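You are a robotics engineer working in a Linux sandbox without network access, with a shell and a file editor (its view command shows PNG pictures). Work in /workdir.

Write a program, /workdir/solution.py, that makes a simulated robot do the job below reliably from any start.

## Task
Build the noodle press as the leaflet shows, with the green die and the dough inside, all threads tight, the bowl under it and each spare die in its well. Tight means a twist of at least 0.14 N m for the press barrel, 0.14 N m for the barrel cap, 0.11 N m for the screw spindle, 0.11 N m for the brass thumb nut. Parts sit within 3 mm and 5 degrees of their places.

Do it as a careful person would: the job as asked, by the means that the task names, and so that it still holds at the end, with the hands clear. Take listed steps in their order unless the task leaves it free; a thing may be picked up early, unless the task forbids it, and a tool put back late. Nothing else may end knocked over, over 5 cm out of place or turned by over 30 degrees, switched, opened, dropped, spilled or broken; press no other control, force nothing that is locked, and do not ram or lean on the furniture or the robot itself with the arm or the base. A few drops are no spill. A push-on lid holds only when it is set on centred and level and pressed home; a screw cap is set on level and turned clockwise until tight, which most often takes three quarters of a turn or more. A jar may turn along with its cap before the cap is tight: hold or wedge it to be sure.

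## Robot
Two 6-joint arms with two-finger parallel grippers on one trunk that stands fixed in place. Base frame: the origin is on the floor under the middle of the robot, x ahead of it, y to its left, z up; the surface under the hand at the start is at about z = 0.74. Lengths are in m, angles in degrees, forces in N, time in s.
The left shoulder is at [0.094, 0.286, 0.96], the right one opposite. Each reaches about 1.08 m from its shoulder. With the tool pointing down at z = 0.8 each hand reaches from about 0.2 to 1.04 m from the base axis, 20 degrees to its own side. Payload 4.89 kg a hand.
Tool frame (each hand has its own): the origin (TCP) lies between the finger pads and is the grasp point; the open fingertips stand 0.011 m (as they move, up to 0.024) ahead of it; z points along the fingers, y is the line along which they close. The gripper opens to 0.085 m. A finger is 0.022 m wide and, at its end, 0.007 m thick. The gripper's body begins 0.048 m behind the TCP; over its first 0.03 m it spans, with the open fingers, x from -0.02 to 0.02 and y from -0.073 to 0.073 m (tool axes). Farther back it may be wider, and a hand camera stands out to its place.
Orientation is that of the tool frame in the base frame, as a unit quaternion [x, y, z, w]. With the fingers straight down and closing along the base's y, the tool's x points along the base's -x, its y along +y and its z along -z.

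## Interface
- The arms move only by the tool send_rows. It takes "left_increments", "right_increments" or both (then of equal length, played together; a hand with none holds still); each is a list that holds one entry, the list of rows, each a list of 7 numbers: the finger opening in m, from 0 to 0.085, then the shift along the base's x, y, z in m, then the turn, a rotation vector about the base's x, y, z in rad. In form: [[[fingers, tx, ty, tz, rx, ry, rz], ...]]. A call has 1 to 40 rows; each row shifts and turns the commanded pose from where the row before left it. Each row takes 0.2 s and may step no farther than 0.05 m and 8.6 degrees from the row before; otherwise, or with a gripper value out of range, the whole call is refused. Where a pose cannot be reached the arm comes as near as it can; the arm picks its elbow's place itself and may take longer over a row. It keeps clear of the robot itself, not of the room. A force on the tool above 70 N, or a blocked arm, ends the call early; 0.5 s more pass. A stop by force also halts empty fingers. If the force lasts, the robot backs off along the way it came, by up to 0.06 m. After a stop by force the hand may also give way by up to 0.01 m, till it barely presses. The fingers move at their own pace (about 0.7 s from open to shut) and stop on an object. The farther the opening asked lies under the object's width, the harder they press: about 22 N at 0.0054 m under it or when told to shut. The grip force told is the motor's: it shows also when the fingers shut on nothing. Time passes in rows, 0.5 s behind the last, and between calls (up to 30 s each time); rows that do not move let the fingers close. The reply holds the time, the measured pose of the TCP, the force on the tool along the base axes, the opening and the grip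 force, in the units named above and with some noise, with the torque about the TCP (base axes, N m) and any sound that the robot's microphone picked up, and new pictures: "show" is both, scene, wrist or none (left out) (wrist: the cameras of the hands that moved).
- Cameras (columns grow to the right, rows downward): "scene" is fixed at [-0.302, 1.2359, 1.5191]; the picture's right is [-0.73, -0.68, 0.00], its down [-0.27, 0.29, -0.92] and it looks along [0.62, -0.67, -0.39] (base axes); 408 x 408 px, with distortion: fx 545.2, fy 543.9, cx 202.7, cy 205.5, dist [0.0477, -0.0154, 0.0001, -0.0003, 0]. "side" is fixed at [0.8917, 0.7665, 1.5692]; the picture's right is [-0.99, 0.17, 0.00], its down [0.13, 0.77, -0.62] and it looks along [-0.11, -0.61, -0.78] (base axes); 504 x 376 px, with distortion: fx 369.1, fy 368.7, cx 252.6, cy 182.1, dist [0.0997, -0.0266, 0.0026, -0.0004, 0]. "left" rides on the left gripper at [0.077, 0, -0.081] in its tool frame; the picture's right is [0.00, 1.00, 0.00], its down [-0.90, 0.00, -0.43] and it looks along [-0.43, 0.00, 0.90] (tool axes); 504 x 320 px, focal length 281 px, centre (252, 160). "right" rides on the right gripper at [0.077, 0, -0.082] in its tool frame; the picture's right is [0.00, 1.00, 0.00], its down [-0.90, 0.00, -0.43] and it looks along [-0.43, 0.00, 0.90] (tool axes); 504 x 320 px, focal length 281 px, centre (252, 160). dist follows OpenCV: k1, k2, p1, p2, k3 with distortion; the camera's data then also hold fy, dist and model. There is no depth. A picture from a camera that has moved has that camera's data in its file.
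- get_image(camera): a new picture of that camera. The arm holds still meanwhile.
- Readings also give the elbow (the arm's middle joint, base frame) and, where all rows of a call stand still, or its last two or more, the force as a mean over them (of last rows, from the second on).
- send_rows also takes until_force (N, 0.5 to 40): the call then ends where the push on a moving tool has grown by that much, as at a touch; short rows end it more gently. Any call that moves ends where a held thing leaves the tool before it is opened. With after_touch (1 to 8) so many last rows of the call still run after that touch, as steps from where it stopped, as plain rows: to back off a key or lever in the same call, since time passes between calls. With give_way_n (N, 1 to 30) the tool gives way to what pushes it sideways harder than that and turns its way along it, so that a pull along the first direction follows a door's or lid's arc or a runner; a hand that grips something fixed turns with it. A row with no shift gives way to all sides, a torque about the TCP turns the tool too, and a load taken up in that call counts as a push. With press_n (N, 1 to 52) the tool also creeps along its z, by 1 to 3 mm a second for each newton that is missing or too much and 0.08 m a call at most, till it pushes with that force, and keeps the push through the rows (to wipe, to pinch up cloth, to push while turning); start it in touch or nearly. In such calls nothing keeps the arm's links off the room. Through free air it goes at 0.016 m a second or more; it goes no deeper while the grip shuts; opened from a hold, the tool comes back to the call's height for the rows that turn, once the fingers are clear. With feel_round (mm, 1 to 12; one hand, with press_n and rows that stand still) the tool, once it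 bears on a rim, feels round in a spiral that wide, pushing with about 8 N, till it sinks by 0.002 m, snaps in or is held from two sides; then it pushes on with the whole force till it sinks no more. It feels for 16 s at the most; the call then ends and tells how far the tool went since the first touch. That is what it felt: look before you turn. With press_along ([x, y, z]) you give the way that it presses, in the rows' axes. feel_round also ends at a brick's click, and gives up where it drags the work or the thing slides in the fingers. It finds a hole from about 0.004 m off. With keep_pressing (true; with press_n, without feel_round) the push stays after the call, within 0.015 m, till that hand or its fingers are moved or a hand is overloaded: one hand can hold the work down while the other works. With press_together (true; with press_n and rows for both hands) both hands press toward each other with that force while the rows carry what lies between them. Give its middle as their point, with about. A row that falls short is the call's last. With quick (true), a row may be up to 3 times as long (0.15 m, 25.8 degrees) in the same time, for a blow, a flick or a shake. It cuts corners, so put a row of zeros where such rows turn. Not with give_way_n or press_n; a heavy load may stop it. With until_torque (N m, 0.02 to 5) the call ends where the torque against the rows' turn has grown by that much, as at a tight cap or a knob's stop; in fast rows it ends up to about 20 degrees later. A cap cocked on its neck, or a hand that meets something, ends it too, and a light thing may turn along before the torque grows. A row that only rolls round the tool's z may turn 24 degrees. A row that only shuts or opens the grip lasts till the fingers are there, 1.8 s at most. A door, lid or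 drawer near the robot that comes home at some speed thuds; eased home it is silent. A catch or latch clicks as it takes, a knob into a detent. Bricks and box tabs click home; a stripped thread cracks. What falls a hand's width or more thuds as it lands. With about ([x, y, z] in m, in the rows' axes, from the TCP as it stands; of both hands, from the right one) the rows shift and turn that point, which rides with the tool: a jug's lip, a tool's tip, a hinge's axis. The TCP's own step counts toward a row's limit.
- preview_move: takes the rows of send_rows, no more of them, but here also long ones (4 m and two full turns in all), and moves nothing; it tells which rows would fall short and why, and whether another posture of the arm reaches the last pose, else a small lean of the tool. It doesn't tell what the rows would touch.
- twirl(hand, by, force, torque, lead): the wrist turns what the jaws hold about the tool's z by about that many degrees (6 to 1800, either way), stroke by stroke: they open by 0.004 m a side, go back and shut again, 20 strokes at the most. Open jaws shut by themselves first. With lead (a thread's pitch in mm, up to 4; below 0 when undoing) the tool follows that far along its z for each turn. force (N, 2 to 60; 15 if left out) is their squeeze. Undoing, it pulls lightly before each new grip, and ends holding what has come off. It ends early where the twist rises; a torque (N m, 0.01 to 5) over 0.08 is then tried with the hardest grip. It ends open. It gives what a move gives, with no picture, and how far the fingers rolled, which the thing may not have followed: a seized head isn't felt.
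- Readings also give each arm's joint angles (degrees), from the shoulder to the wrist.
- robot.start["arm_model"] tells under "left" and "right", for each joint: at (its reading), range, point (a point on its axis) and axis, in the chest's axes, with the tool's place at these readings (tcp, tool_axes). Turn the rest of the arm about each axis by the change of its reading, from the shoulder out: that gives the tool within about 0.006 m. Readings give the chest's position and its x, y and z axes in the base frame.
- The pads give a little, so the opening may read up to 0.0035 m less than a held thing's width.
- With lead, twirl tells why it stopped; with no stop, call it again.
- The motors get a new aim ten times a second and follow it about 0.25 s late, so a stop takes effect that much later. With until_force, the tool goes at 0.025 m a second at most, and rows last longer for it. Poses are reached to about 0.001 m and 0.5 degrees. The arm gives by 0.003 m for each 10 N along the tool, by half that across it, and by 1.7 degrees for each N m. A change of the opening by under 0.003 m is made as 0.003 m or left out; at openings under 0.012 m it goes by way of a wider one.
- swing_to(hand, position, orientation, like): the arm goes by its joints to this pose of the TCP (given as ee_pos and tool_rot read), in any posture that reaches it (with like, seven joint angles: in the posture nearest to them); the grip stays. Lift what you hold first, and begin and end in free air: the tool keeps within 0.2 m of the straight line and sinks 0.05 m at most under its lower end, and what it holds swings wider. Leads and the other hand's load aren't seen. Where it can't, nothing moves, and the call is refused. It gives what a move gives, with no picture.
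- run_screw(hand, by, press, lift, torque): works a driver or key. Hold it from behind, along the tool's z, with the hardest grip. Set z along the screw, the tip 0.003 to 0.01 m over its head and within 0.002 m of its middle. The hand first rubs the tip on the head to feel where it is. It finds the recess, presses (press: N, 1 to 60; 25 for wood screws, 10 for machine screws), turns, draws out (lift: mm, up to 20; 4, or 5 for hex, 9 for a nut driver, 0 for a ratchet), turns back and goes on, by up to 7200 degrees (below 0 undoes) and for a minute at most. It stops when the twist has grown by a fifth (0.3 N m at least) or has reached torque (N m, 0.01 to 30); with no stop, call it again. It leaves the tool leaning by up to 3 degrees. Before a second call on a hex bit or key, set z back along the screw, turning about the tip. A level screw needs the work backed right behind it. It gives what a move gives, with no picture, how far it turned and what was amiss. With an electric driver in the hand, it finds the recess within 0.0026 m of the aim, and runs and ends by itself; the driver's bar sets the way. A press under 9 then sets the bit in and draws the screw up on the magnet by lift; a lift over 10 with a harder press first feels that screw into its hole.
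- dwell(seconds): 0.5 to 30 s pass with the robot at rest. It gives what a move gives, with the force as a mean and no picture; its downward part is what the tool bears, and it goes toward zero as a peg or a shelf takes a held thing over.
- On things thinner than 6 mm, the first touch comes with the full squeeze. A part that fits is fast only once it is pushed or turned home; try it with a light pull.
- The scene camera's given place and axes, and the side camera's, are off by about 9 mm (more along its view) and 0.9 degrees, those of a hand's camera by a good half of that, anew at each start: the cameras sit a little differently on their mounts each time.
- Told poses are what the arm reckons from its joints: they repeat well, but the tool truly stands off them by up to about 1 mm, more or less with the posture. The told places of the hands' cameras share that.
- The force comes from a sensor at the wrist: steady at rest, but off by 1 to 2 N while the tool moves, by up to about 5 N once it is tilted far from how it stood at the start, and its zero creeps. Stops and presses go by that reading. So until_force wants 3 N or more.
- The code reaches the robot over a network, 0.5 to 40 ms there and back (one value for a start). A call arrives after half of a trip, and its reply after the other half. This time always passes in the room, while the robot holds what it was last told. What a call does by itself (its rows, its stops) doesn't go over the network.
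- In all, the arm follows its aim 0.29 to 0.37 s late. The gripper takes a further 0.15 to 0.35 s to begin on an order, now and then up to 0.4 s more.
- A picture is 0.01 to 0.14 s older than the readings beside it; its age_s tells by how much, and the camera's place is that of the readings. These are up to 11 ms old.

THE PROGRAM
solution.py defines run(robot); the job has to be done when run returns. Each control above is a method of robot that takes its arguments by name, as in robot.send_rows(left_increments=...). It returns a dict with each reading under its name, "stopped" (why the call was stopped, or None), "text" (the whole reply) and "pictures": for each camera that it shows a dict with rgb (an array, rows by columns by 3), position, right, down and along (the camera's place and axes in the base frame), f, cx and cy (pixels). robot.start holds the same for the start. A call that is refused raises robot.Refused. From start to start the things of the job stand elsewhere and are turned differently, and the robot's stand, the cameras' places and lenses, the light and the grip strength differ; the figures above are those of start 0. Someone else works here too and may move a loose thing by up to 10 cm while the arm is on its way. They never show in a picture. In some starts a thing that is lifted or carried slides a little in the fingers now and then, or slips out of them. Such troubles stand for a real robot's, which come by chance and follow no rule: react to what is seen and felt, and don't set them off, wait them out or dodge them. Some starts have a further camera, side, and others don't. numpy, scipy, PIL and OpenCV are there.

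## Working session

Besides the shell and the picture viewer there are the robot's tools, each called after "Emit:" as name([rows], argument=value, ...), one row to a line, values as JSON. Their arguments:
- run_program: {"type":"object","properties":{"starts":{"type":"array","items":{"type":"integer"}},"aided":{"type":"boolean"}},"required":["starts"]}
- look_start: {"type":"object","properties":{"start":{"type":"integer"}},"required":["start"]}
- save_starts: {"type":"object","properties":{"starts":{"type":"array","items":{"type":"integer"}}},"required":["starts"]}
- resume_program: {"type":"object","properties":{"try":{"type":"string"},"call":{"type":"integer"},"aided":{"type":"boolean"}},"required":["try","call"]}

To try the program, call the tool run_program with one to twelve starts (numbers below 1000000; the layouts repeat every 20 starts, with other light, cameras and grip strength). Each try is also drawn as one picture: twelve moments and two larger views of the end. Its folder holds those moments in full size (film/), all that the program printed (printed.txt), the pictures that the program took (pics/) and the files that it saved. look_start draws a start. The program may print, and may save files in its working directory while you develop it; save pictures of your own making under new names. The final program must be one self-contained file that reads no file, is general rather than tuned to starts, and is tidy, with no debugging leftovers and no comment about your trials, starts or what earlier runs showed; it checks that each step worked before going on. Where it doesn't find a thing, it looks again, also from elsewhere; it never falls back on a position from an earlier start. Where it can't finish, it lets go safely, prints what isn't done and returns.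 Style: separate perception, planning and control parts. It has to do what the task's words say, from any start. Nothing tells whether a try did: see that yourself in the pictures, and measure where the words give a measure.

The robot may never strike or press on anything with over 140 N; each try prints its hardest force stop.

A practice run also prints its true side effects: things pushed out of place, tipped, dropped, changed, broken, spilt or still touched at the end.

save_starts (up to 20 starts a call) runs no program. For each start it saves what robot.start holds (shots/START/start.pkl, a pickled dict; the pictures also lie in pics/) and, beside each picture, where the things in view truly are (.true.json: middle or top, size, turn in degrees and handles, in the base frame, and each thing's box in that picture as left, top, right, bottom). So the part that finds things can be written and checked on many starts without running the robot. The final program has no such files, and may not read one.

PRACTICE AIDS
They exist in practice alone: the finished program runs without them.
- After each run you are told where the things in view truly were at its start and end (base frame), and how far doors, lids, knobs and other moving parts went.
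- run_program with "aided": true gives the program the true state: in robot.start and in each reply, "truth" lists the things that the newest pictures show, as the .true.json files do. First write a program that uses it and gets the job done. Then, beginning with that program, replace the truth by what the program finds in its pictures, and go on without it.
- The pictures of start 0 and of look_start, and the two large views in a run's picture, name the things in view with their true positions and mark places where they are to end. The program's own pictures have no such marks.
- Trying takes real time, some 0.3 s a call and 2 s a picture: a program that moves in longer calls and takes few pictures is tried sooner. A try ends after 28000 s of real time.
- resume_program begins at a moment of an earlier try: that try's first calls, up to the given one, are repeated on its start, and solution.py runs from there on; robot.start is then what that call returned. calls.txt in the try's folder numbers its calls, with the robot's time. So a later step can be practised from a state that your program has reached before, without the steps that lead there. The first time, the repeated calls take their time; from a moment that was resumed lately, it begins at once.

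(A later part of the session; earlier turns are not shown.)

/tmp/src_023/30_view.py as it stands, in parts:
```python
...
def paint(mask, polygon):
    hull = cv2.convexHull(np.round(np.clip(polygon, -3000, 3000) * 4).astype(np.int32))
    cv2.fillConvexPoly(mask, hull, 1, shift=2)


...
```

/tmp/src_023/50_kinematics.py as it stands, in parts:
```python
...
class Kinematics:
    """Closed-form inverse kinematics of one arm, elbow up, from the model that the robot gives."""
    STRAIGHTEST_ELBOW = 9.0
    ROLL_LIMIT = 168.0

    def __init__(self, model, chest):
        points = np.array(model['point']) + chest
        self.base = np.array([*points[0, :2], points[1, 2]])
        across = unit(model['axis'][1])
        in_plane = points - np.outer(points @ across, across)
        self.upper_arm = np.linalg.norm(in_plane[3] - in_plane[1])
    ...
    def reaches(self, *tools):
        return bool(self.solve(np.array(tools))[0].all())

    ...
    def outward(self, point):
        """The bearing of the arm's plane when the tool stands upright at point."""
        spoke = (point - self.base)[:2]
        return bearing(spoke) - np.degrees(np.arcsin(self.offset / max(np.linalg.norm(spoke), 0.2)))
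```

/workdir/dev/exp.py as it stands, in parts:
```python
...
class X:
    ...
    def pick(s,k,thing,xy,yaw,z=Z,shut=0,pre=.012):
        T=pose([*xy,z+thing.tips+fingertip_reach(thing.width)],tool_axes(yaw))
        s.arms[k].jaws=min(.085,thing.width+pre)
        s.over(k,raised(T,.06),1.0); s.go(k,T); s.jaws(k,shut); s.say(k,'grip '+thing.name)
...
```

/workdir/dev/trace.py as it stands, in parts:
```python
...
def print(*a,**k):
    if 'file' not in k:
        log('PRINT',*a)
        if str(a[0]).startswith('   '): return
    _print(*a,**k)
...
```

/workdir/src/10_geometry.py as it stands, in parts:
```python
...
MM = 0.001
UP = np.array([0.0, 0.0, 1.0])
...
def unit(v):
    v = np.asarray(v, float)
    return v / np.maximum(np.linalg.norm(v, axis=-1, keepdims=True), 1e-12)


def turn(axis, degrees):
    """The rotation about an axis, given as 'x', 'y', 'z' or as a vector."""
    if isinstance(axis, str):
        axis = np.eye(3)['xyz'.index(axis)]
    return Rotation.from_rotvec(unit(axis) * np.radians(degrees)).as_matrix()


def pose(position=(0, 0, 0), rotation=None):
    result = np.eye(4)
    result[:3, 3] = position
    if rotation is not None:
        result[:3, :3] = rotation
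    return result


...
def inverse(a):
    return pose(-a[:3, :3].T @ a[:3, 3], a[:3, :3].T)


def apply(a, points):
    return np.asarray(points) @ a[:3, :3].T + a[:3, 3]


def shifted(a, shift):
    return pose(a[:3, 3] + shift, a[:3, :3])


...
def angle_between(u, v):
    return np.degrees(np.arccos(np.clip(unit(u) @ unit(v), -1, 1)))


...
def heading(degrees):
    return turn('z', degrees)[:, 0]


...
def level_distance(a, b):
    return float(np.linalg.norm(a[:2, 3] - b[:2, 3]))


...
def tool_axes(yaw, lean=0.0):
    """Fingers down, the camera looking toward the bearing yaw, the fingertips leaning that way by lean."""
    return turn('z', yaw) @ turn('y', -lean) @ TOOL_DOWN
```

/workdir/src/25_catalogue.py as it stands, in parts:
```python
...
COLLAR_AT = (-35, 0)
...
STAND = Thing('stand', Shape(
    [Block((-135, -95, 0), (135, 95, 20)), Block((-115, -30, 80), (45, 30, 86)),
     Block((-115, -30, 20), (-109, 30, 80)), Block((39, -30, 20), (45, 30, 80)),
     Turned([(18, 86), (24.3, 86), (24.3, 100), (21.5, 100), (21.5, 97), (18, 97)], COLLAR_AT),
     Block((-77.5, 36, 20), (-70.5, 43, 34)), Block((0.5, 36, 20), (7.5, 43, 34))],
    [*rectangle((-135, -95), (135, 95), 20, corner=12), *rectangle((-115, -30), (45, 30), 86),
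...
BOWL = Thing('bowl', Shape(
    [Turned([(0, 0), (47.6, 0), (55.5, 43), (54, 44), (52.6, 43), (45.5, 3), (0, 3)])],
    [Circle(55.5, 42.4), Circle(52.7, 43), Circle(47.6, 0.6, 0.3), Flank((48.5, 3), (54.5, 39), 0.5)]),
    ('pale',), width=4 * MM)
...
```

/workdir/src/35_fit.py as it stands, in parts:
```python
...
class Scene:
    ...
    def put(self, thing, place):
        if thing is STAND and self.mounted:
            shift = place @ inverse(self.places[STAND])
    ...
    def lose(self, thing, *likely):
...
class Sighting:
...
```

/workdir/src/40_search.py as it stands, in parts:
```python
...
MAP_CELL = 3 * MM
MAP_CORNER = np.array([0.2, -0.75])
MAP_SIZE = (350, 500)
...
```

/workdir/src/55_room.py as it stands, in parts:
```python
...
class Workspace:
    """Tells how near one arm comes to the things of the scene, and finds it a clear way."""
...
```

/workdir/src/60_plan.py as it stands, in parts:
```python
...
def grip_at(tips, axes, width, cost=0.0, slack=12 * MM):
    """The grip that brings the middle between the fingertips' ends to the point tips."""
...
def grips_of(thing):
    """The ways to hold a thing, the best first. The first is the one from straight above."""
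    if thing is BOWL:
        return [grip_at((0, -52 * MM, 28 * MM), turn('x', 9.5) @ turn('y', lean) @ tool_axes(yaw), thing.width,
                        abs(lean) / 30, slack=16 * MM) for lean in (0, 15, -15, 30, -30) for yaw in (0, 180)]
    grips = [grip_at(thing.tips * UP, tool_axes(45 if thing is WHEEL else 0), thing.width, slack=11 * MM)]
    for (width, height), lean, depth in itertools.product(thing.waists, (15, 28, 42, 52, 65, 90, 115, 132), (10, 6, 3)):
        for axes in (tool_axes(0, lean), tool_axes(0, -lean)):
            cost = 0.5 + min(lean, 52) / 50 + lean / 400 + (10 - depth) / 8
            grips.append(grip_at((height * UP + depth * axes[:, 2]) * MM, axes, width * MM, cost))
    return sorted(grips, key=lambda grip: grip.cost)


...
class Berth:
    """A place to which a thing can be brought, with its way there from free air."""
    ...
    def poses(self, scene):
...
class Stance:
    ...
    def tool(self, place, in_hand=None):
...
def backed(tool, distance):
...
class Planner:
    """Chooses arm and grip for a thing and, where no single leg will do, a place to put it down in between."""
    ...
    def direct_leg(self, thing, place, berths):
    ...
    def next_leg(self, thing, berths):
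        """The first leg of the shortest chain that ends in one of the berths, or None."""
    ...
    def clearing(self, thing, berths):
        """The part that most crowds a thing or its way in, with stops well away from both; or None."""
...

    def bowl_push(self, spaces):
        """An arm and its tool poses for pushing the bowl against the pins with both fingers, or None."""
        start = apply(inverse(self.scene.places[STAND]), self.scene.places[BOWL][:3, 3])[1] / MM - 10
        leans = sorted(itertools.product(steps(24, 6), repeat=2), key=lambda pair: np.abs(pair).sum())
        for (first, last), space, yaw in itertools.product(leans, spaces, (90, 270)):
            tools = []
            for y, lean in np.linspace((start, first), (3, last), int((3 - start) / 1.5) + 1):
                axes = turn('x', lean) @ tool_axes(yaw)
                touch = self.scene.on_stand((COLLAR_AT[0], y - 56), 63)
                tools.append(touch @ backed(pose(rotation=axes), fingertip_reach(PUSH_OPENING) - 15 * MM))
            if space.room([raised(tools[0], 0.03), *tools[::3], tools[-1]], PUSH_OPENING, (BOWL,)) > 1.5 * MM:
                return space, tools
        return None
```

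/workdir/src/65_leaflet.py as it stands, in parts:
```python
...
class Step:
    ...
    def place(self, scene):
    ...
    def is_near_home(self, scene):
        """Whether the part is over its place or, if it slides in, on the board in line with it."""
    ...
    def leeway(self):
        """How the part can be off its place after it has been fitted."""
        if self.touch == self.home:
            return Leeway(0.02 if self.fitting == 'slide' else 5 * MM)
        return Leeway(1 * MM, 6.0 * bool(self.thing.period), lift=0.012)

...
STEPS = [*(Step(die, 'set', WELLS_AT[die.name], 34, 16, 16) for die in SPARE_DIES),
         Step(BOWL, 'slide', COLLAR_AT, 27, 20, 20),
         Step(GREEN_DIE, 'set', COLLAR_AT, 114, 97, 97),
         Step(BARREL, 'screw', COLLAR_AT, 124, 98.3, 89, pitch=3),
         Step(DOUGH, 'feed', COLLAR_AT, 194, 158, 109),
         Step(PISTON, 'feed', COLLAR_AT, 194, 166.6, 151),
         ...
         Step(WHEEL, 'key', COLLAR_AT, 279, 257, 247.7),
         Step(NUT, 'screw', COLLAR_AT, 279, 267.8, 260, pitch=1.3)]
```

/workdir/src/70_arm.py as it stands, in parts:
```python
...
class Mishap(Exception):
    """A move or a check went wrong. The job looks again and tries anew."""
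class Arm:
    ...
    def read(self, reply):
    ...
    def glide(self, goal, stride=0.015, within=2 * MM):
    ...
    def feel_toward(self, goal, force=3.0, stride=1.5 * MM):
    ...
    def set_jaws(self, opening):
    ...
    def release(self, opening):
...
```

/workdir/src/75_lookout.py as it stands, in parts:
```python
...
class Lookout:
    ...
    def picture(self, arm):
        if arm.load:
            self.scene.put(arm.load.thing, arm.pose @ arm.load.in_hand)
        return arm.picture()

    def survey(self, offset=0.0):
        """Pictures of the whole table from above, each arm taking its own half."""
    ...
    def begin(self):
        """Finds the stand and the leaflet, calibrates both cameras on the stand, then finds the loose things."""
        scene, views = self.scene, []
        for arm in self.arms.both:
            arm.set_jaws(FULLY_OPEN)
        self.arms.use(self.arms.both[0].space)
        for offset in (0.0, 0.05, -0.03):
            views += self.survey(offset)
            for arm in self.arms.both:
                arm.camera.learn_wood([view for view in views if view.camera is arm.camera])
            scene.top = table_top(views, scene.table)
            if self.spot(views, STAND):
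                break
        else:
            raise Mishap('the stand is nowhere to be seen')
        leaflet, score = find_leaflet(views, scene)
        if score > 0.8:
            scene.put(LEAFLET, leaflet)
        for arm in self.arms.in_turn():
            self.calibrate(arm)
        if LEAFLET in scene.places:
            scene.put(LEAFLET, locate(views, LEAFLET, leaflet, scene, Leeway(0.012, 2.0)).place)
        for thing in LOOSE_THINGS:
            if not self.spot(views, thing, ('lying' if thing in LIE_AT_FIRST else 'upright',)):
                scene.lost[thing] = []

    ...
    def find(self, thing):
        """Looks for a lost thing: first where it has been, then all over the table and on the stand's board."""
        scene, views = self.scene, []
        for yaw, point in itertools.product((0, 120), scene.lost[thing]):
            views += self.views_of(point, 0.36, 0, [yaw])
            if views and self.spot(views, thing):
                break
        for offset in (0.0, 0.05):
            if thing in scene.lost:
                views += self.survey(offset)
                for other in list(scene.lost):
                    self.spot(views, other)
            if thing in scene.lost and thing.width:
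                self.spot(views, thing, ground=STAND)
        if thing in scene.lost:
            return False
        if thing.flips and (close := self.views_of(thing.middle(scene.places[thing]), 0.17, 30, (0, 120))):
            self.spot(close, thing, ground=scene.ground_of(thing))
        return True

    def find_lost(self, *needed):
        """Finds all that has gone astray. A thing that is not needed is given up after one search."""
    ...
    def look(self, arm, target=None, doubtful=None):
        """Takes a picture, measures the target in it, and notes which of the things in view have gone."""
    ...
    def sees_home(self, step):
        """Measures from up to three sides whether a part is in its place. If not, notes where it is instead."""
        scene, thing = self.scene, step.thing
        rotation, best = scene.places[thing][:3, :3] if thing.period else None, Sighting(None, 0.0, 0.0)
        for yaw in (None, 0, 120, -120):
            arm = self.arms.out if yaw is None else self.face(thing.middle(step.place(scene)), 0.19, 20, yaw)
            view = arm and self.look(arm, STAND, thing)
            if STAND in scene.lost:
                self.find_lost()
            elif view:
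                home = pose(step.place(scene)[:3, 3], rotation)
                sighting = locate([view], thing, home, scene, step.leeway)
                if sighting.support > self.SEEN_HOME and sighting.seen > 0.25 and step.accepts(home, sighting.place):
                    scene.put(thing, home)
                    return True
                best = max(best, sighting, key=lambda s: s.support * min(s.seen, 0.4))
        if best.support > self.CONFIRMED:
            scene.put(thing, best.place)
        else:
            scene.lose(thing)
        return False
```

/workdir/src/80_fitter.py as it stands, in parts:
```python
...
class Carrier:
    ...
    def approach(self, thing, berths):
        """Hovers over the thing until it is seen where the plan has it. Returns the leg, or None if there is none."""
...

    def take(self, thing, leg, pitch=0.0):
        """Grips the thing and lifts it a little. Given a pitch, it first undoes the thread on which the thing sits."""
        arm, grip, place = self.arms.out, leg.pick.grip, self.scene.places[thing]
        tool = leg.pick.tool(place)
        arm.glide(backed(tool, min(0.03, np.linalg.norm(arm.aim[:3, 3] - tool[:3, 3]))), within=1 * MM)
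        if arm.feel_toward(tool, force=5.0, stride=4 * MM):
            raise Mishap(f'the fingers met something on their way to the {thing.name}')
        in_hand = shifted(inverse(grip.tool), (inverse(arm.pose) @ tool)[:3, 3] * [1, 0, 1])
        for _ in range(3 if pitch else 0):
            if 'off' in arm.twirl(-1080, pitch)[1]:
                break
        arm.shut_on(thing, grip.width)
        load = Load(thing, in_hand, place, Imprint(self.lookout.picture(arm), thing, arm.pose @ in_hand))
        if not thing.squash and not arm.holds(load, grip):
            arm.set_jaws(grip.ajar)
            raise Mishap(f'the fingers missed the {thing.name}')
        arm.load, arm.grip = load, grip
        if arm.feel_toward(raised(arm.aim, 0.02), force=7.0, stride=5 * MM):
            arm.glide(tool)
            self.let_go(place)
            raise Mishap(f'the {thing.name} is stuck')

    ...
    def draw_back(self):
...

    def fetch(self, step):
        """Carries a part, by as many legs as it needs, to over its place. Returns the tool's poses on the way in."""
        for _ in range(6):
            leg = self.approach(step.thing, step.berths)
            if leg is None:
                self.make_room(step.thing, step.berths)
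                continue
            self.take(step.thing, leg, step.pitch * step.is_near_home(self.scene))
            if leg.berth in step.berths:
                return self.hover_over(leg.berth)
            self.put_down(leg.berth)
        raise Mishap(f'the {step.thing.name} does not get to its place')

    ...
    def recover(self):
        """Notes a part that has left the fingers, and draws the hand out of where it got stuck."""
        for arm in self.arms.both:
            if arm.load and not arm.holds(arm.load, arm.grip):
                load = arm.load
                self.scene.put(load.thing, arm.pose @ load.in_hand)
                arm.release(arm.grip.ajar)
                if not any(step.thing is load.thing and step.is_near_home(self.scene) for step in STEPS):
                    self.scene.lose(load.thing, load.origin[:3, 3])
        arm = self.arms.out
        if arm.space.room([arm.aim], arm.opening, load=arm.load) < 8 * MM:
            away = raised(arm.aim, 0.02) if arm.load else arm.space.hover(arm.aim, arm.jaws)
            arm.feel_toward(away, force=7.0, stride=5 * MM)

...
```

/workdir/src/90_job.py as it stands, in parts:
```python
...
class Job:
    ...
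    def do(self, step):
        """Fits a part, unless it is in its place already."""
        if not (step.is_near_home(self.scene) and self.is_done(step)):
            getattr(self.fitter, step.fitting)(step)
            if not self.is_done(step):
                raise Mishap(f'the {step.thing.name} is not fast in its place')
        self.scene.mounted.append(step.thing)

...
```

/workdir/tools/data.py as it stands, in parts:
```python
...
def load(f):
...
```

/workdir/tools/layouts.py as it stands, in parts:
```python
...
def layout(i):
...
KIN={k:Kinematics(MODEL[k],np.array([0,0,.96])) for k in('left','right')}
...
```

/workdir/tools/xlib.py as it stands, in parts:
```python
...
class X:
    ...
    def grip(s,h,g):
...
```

```bash
cd /workdir && python3 - <<'EOF'
def sub(path,old,new):
    s=open(path).read(); assert s.count(old)==1,(path,old,s.count(old)); open(path,'w').write(s.replace(old,new))
sub('src/80_fitter.py',"""                load = arm.load
                self.scene.put(load.thing, arm.pose @ load.in_hand)
                arm.release(arm.grip.ajar)
                if not any(step.thing is load.thing and step.is_near_home(self.scene) for step in STEPS):
                    self.scene.lose(load.thing, load.origin[:3, 3])
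""","""                self.scene.put(arm.load.thing, arm.pose @ arm.load.in_hand)
                self.scene.lose(arm.load.thing, arm.load.origin[:3, 3])
                arm.release(arm.grip.ajar)
""")
sub('src/90_job.py',"""        if not (step.is_near_home""","""        self.lookout.find_lost(step.thing)
        if not (step.is_near_home""")
sub('src/75_lookout.py',"""        scene, views = self.scene, []
        for yaw, point in itertools.product((0, 120), scene.lost[thing]):
""","""        scene, points, views = self.scene, self.scene.lost[thing], []
        for step in STEPS:
            if step.thing is thing and any(level_distance(pose(point), step.place(scene)) < 0.02 for point in points):
                scene.put(thing, step.place(scene))
                if self.sees_home(step) or thing not in scene.lost:
                    return True
        for yaw, point in itertools.product((0, 120), points):
""")
sub('src/75_lookout.py',"""Looks for a lost thing: first where it has been, then all over the table and on the stand's board.""","""Looks for a lost thing: on the press if it was there, where else it has been, and then everywhere.""")
sub('src/75_lookout.py',"""        rotation, best = scene.places[thing][:3, :3] if thing.period else None, Sighting(None, 0.0, 0.0)
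""","""        best = Sighting(None, 0.0, 0.0)
""")
sub('src/75_lookout.py',"""                home = pose(step.place(scene)[:3, 3], rotation)
""","""                home = step.place(scene)
""")
sub('src/75_lookout.py',"""                    scene.put(thing, home)
""","""                    scene.put(thing, pose(home[:3, 3], sighting.place[:3, :3]))
""")
sub('src/65_leaflet.py',"6.0 * bool(self.thing.period)","self.thing.period / 2")
EOF
grep -A12 "^\[8[0-9][0-9]\] >> sees_home" runs/027_start135/log.txt | grep "locate wheel" | tail -4 | cut -c1-120; grep "locate wheel" runs/027_start135/log.txt | awk '{print $5}' | tr '\n' ' '
cat > tools/plan.py <<'EOF'
exec(open('/workdir/tools/layouts.py').read())
def chain(P,scene,thing,berths):
    out=[]
    for _ in range(6):
        leg=P.next_leg(thing,berths); who=thing
        if leg is None:
            c=P.clearing(thing,berths)
            leg=c and c[1] and P.next_leg(*c)
            if not leg: out.append('NOWAY'); return out
            who=c[0]; out.append(f'CLEAR {who.name}')
        t=leg.pick.tool(scene.places[who]); out.append(f'{leg.pick.space.side[0]}{angle_between(t[:3,2],-UP):.0f}')
        scene.places[who]=leg.berth.poses(scene)[-1]
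        if leg.berth in berths: return out
    return out+['LONG']
if __name__=='__main__':
  for i in map(int,sys.argv[1:]):
    scene,T=layout(i); scene.top=np.zeros(MAP_SIZE[::-1],np.uint8); paint(scene.top,(np.array([[.3,-.6],[.3,.6],[1.1,.6],[1.1,-.6]])-MAP_CORNER)/MAP_CELL)
    P=Planner(scene,[Workspace(s,KIN[s],scene) for s in KIN]); res=[]; t0=time.time()
    for step in STEPS:
        if step.thing not in scene.places: res.append('?'); continue
        r=chain(P,scene,step.thing,step.berths)
        if step.thing is BOWL:
            r.append(f"y{(inverse(step.place(scene))@scene.places[BOWL])[1,3]*1e3:.0f}"); p=P.bowl_push(P.spaces); r.append('push' if p else 'NOPUSH')
        res.append(step.thing.name[:3]+':'+','.join(r)); scene.places[step.thing]=step.place(scene); scene.mounted.append(step.thing)
    print(i,' '.join(res),f'{time.time()-t0:.0f}s',flush=True)
EOF
(python3 tools/plan.py 0 1 2 3 4 5 6 7 8 9 > /tmp/p1.txt 2>&1 &) ; python3 tools/plan.py 10 11 12 13 14 15 16 17 18 19 > /tmp/p2.txt 2>&1; sleep 15; cat /tmp/p1.txt /tmp/p2.txt
```

```text
0.69 0.68 0.57 0.73 0.69 0.52 0.73 0.66 0.57 0.72 0.68 0.52 0.73 0.64 0.57 0.73 0.67 0.58 0.73 0.65 0.56 0.72 0.68 0.54 0.74 0.67 0.50 0 ora:r0 blu:r0 whi:r0 bow:l9,y-25,push gre:r0,l0 bar:l45,l0 dou:l0 pis:l0 cap:l0 spi:r40,l0 whe:l0 thu:l0 13s
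1 ora:r0 blu:r0 whi:l0 bow:l9,y-25,push gre:l0 bar:l45,l0 dou:l0 pis:l0 cap:l0 spi:r54,r0 whe:r0 thu:r0 14s
2 ora:r0 blu:r0 whi:r0 bow:l9,y-25,push gre:r0,l0 bar:l45,l0 dou:l28,l0 pis:l0 cap:l0 spi:r54,l0 whe:r0,l0 thu:NOWAY 24s
3 ora:r0 blu:r0 whi:r0 bow:l9,y-25,push gre:r0 bar:l55,l0 dou:l0 pis:l0 cap:r0 spi:r22,r0 whe:r0 thu:r0 16s
4 ora:r0 blu:r0 whi:r0 bow:l9,y-25,push gre:r0 bar:l45,l0 dou:r0 pis:l0 cap:r0 spi:r54,r0 whe:r0 thu:r0 18s
5 ora:r0 blu:r0 whi:r0 bow:l9,y-25,push gre:r0 bar:l55,l0 dou:l15,l0 pis:l0 cap:l0 spi:r40,l0 whe:l0 thu:r0,l0 22s
6 ora:r0 blu:r0 whi:r0 bow:l9,y-25,push gre:l15,l0 bar:l45,l0 dou:l0 pis:l0 cap:l0 spi:r40,r0 whe:r0 thu:r0 26s
7 ora:r0 blu:r0 whi:r0 bow:l9,y-25,push gre:r0 bar:l7,l32,l0 dou:l28,l0 pis:l0 cap:l0 spi:r40,r0 whe:r0 thu:r0 25s
8 ora:r0 blu:r0 whi:r0 bow:l9,y-25,push gre:r0 bar:l55,l0 dou:l0 pis:l15,l0 cap:l0 spi:r54,r0 whe:r0 thu:r0,l0 28s
10 ora:r0 blu:r0 whi:r0 bow:l9,y-25,push gre:r0 bar:l55,l0 dou:l0 pis:l0 cap:l0 spi:r40,r0 whe:r0 thu:l0 17s
11 ora:r0 blu:r0 whi:r0 bow:l9,y-25,push gre:r0 bar:l55,l0 dou:l0 pis:r0 cap:l0 spi:r40,r0 whe:r0 thu:r0 15s
12 ora:r0 blu:r0 whi:r0 bow:r9,y-25,push gre:r0 bar:l32,l0 dou:l0 pis:l0 cap:l0 spi:r17,r0 whe:r0 thu:l0 18s
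13 ora:r0 blu:r0 whi:r0 bow:l9,y-25,push gre:r0 bar:l32,l0 dou:l0 pis:l0 cap:r0 spi:r54,r0 whe:r0 thu:r0 17s
14 ora:r0 blu:r0 whi:r0 bow:l9,y-25,push gre:r0 bar:l55,l0 dou:l0 pis:l28,l0 cap:l0 spi:r54,r0 whe:r0 thu:r0 18s
15 ora:r0,l0 blu:r0 whi:l0 bow:r18,y-35,push gre:r0 bar:l32,l0 dou:l0 pis:l0 cap:l0 spi:r22,r0 whe:r0 thu:r0 17s
16 ora:r0 blu:r0 whi:r0 bow:l9,y-25,push gre:r0 bar:l55,l0 dou:l0 pis:l0 cap:r0 spi:r40,r0 whe:r0 thu:r0 16s
17 ora:r0 blu:r0 whi:r0 bow:l9,y-25,push gre:r0 bar:l17,l45,l0 dou:l15,l0 pis:l0 cap:l0 spi:r40,l0 whe:r0,l0 thu:l0 29s
18 ora:r0 blu:r0 whi:r0 bow:r9,y-25,push gre:r0 bar:l45,l0 dou:l0 pis:l15,l0 cap:r0 spi:r40,r0 whe:r0 thu:r0 20s
19 ora:r0 blu:r0 whi:r0 bow:r9,y-25,push gre:r0 bar:l45,l0 dou:l0 pis:l0 cap:l0 spi:r30,r0 whe:r0 thu:r0 16s
```

```bash
cd /workdir && sed -i 's/STRAIGHTEST_ELBOW = 9.0/STRAIGHTEST_ELBOW = 5.0/' src/50_kinematics.py && sed -i "s/Step(NUT, 'screw', COLLAR_AT, 279,/Step(NUT, 'screw', COLLAR_AT, 278,/" src/65_leaflet.py && cat /tmp/p1.txt | tail -1; python3 tools/plan.py 2; python3 tools/layouts.py show | cut -c1-90 | head -20; cat > /tmp/reach.py <<'EOF'
exec(open('/workdir/tools/layouts.py').read())
k=KIN['left']
for z in (1.03,1.04,1.05,1.06):
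    r=[d for d in np.arange(.8,.9,.0005) if k.reaches(pose([k.base[0]+d*np.cos(-.4),k.base[1]+d*np.sin(-.4),z],tool_axes(-20)))]
    print(z,max(r))
EOF
python3 /tmp/reach.py
```

```text
9 ora:r0 blu:r0 whi:r0 bow:l9,y-25,push gre:r0 bar:l45,l0 dou:r0 pis:l0,r0 cap:r0 spi:r40,r0 whe:r0 thu:r0 20s
2 ora:r0 blu:r0 whi:r0 bow:l9,y-25,push gre:r0,l0 bar:l45,l0 dou:l28,l0 pis:l0 cap:l0 spi:r54,l0 whe:r0,l0 thu:r0,l0 24s
0 15 stand [0.796 0.075] -93 collar [0.8, 0.908] front [0.7, 0.827] missing ['leaflet']
1 15 stand [0.675 0.059] -89 collar [0.696, 0.801] front [0.603, 0.72] missing ['leaflet']
2 15 stand [0.834 0.029] -91 collar [0.853, 0.913] front [0.755, 0.825] missing ['leaflet'
3 15 stand [ 0.669 -0.092] -91 collar [0.774, 0.71] front [0.691, 0.62] missing ['leaflet'
4 15 stand [ 0.717 -0.123] 179 collar [0.88, 0.753] front [0.819, 0.803] missing ['leaflet
5 15 stand [0.762 0.089] -91 collar [0.762, 0.889] front [0.663, 0.807] missing ['leaflet'
6 16 stand [ 0.723 -0.017] -89 collar [0.775, 0.794] front [0.686, 0.705] missing []
7 16 stand [ 0.697 -0.061] 14 collar [0.777, 0.698] front [0.865, 0.675] missing []
8 16 stand [0.78  0.002] -91 collar [0.816, 0.853] front [0.722, 0.765] missing []
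9 15 stand [ 0.787 -0.122] -91 collar [0.887, 0.8] front [0.799, 0.704] missing ['leaflet'
10 16 stand [0.694 0.009] -98 collar [0.741, 0.789] front [0.643, 0.716] missing []
11 16 stand [ 0.695 -0.109] -85 collar [0.802, 0.72] front [0.727, 0.623] missing []
12 16 stand [ 0.719 -0.091] -86 collar [0.811, 0.751] front [0.732, 0.654] missing []
13 15 stand [ 0.701 -0.045] -88 collar [0.771, 0.76] front [0.686, 0.669] missing ['leafle
14 15 stand [ 0.77 -0.12] -90 collar [0.871, 0.785] front [0.786, 0.689] missing ['leaflet
15 15 stand [0.81  0.012] 90 collar [0.871, 0.849] front [0.966, 0.945] missing ['leaflet'
16 15 stand [ 0.77 -0.07] -90 collar [0.843, 0.808] front [0.755, 0.715] missing ['leaflet
17 14 stand [0.803 0.015] -84 collar [0.827, 0.876] front [0.738, 0.781] missing ['saucer'
18 16 stand [ 0.761 -0.069] 90 collar [0.875, 0.769] front [0.964, 0.869] missing []
19 15 stand [ 0.742 -0.017] -93 collar [0.793, 0.812] front [0.699, 0.727] missing ['leafl
1.03 0.8644999999999929
1.04 0.8599999999999934
1.05 0.8559999999999939
1.06 0.8514999999999944
```

```bash
cd /workdir && python3 - <<'EOF'
def sub(path,old,new):
    s=open(path).read(); assert s.count(old)==1,(path,old,s.count(old)); open(path,'w').write(s.replace(old,new))
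p='src/60_plan.py'
sub(p,"""    if thing is BOWL:
""","""    if thing is STAND:
        return [grip_at(np.array([18, 0, 76]) * MM, turn('y', lean) @ tool_axes(yaw), 60 * MM, lean / 30)
                for lean in (0, 15, 30) for yaw in (0, 180)]
    if thing is BOWL:
""")
sub(p,"""    def bowl_push(self""","""    def reaches_top(self, stand, spare):
        \"\"\"Whether a hand gets over the finished press, with that much to spare, if the stand is at this place.\"\"\"
        top = apply(stand, np.array([*COLLAR_AT, 313]) * MM)
        return any(arm.reaches(pose(top + spare * unit((top - arm.base) * [1, 1, 0]), tool_axes(arm.outward(top))))
                   for arm in (space.kinematics for space in self.spaces))

    def nearer_stand(self):
        \"\"\"Where the stand is too far away: the shortest free slide that brings it into reach, as a berth.\"\"\"
        place = self.scene.places[STAND]
        slides = itertools.product(np.arange(0.01, 0.11, 0.01), (180, 150, 210, 125, 235))
        for distance, way in () if self.reaches_top(place, 4 * MM) else slides:
            berth = Berth([shifted(place, part * distance * heading(way)) for part in (0.5, 1)])
            if self.reaches_top(berth.way[-1], 0.012) and self.direct_leg(STAND, place, [berth]):
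                return berth
        return None

    def bowl_push(self""")
p='src/80_fitter.py'
sub(p,"""    def take(self, thing, leg, pitch=0.0):
        \"\"\"Grips the thing and lifts it a little. Given a pitch, it first undoes the thread on which the thing sits.\"\"\"
        arm, grip, place = self.arms.out, leg.pick.grip, self.scene.places[thing]
        tool = leg.pick.tool(place)
        arm.glide(backed(tool, min(0.03, np.linalg.norm(arm.aim[:3, 3] - tool[:3, 3]))), within=1 * MM)
        if arm.feel_toward(tool, force=5.0, stride=4 * MM):
            raise Mishap(f'the fingers met something on their way to the {thing.name}')
""","""    def reach_for(self, thing, leg):
        \"\"\"Brings the open fingers from their hover to the thing. Returns the tool's pose for the grip.\"\"\"
        arm, tool = self.arms.out, leg.pick.tool(self.scene.places[thing])
        arm.glide(backed(tool, min(0.03, np.linalg.norm(arm.aim[:3, 3] - tool[:3, 3]))), within=1 * MM)
        if arm.feel_toward(tool, force=5.0, stride=4 * MM):
            raise Mishap(f'the fingers met something on their way to the {thing.name}')
        return tool

    def take(self, thing, leg, pitch=0.0):
        \"\"\"Grips the thing and lifts it a little. Given a pitch, it first undoes the thread on which the thing sits.\"\"\"
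        arm, grip, place, tool = self.arms.out, leg.pick.grip, self.scene.places[thing], self.reach_for(thing, leg)
""")
sub(p,"""    def fetch(self, step):""","""    def draw_stand_near(self):
        \"\"\"Slides the stand by its bridge toward the robot, if the top of the press would be out of reach.\"\"\"
        berth = self.planner.nearer_stand()
        leg = berth and self.approach(STAND, [berth])
        if leg and leg.berth is berth:
            arm, tool = self.arms.out, self.reach_for(STAND, leg)
            arm.set_jaws(0.0)
            arm.feel_toward(leg.pick.tool(berth.way[-1]), force=20.0, stride=2 * MM)
            arm.set_jaws(leg.pick.grip.ajar)
            self.scene.put(STAND, shifted(self.scene.places[STAND], (arm.pose - tool)[:3, 3] * [1, 1, 0]))
            self.draw_back()
            self.lookout.look(arm, STAND)

    def fetch(self, step):""")
sub('src/90_job.py',"""            getattr(self.fitter, step.fitting)(step)
""","""            self.fitter.draw_stand_near()
            getattr(self.fitter, step.fitting)(step)
""")
sub('tools/plan.py',"""        r=chain(""","""        b=P.nearer_stand()
        if b: res.append(f'DRAG{(b.way[-1]-scene.places[STAND])[:2,3]*1e3}'); scene.put(STAND,b.way[-1])
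        r=chain(""")
EOF
python3 tools/plan.py 2 15; python3 build.py dev/trace.py && python3 -c "import solution" && rm -f log.txt
```

```text
2 DRAG[-8.66  5.  ] ora:r0 blu:r0 whi:r0 bow:l9,y-25,push gre:r0,l0 bar:l45,l0 dou:l28,l0 pis:l0 cap:l0 spi:r54,l0 whe:r0,l0 thu:r0,l0 26s
15 ora:r0 blu:r0 whi:l0 bow:r18,y-35,push gre:r0 bar:l32,l0 dou:l0 pis:l0 cap:l0 spi:r22,r0 whe:r0 thu:r0 15s
```

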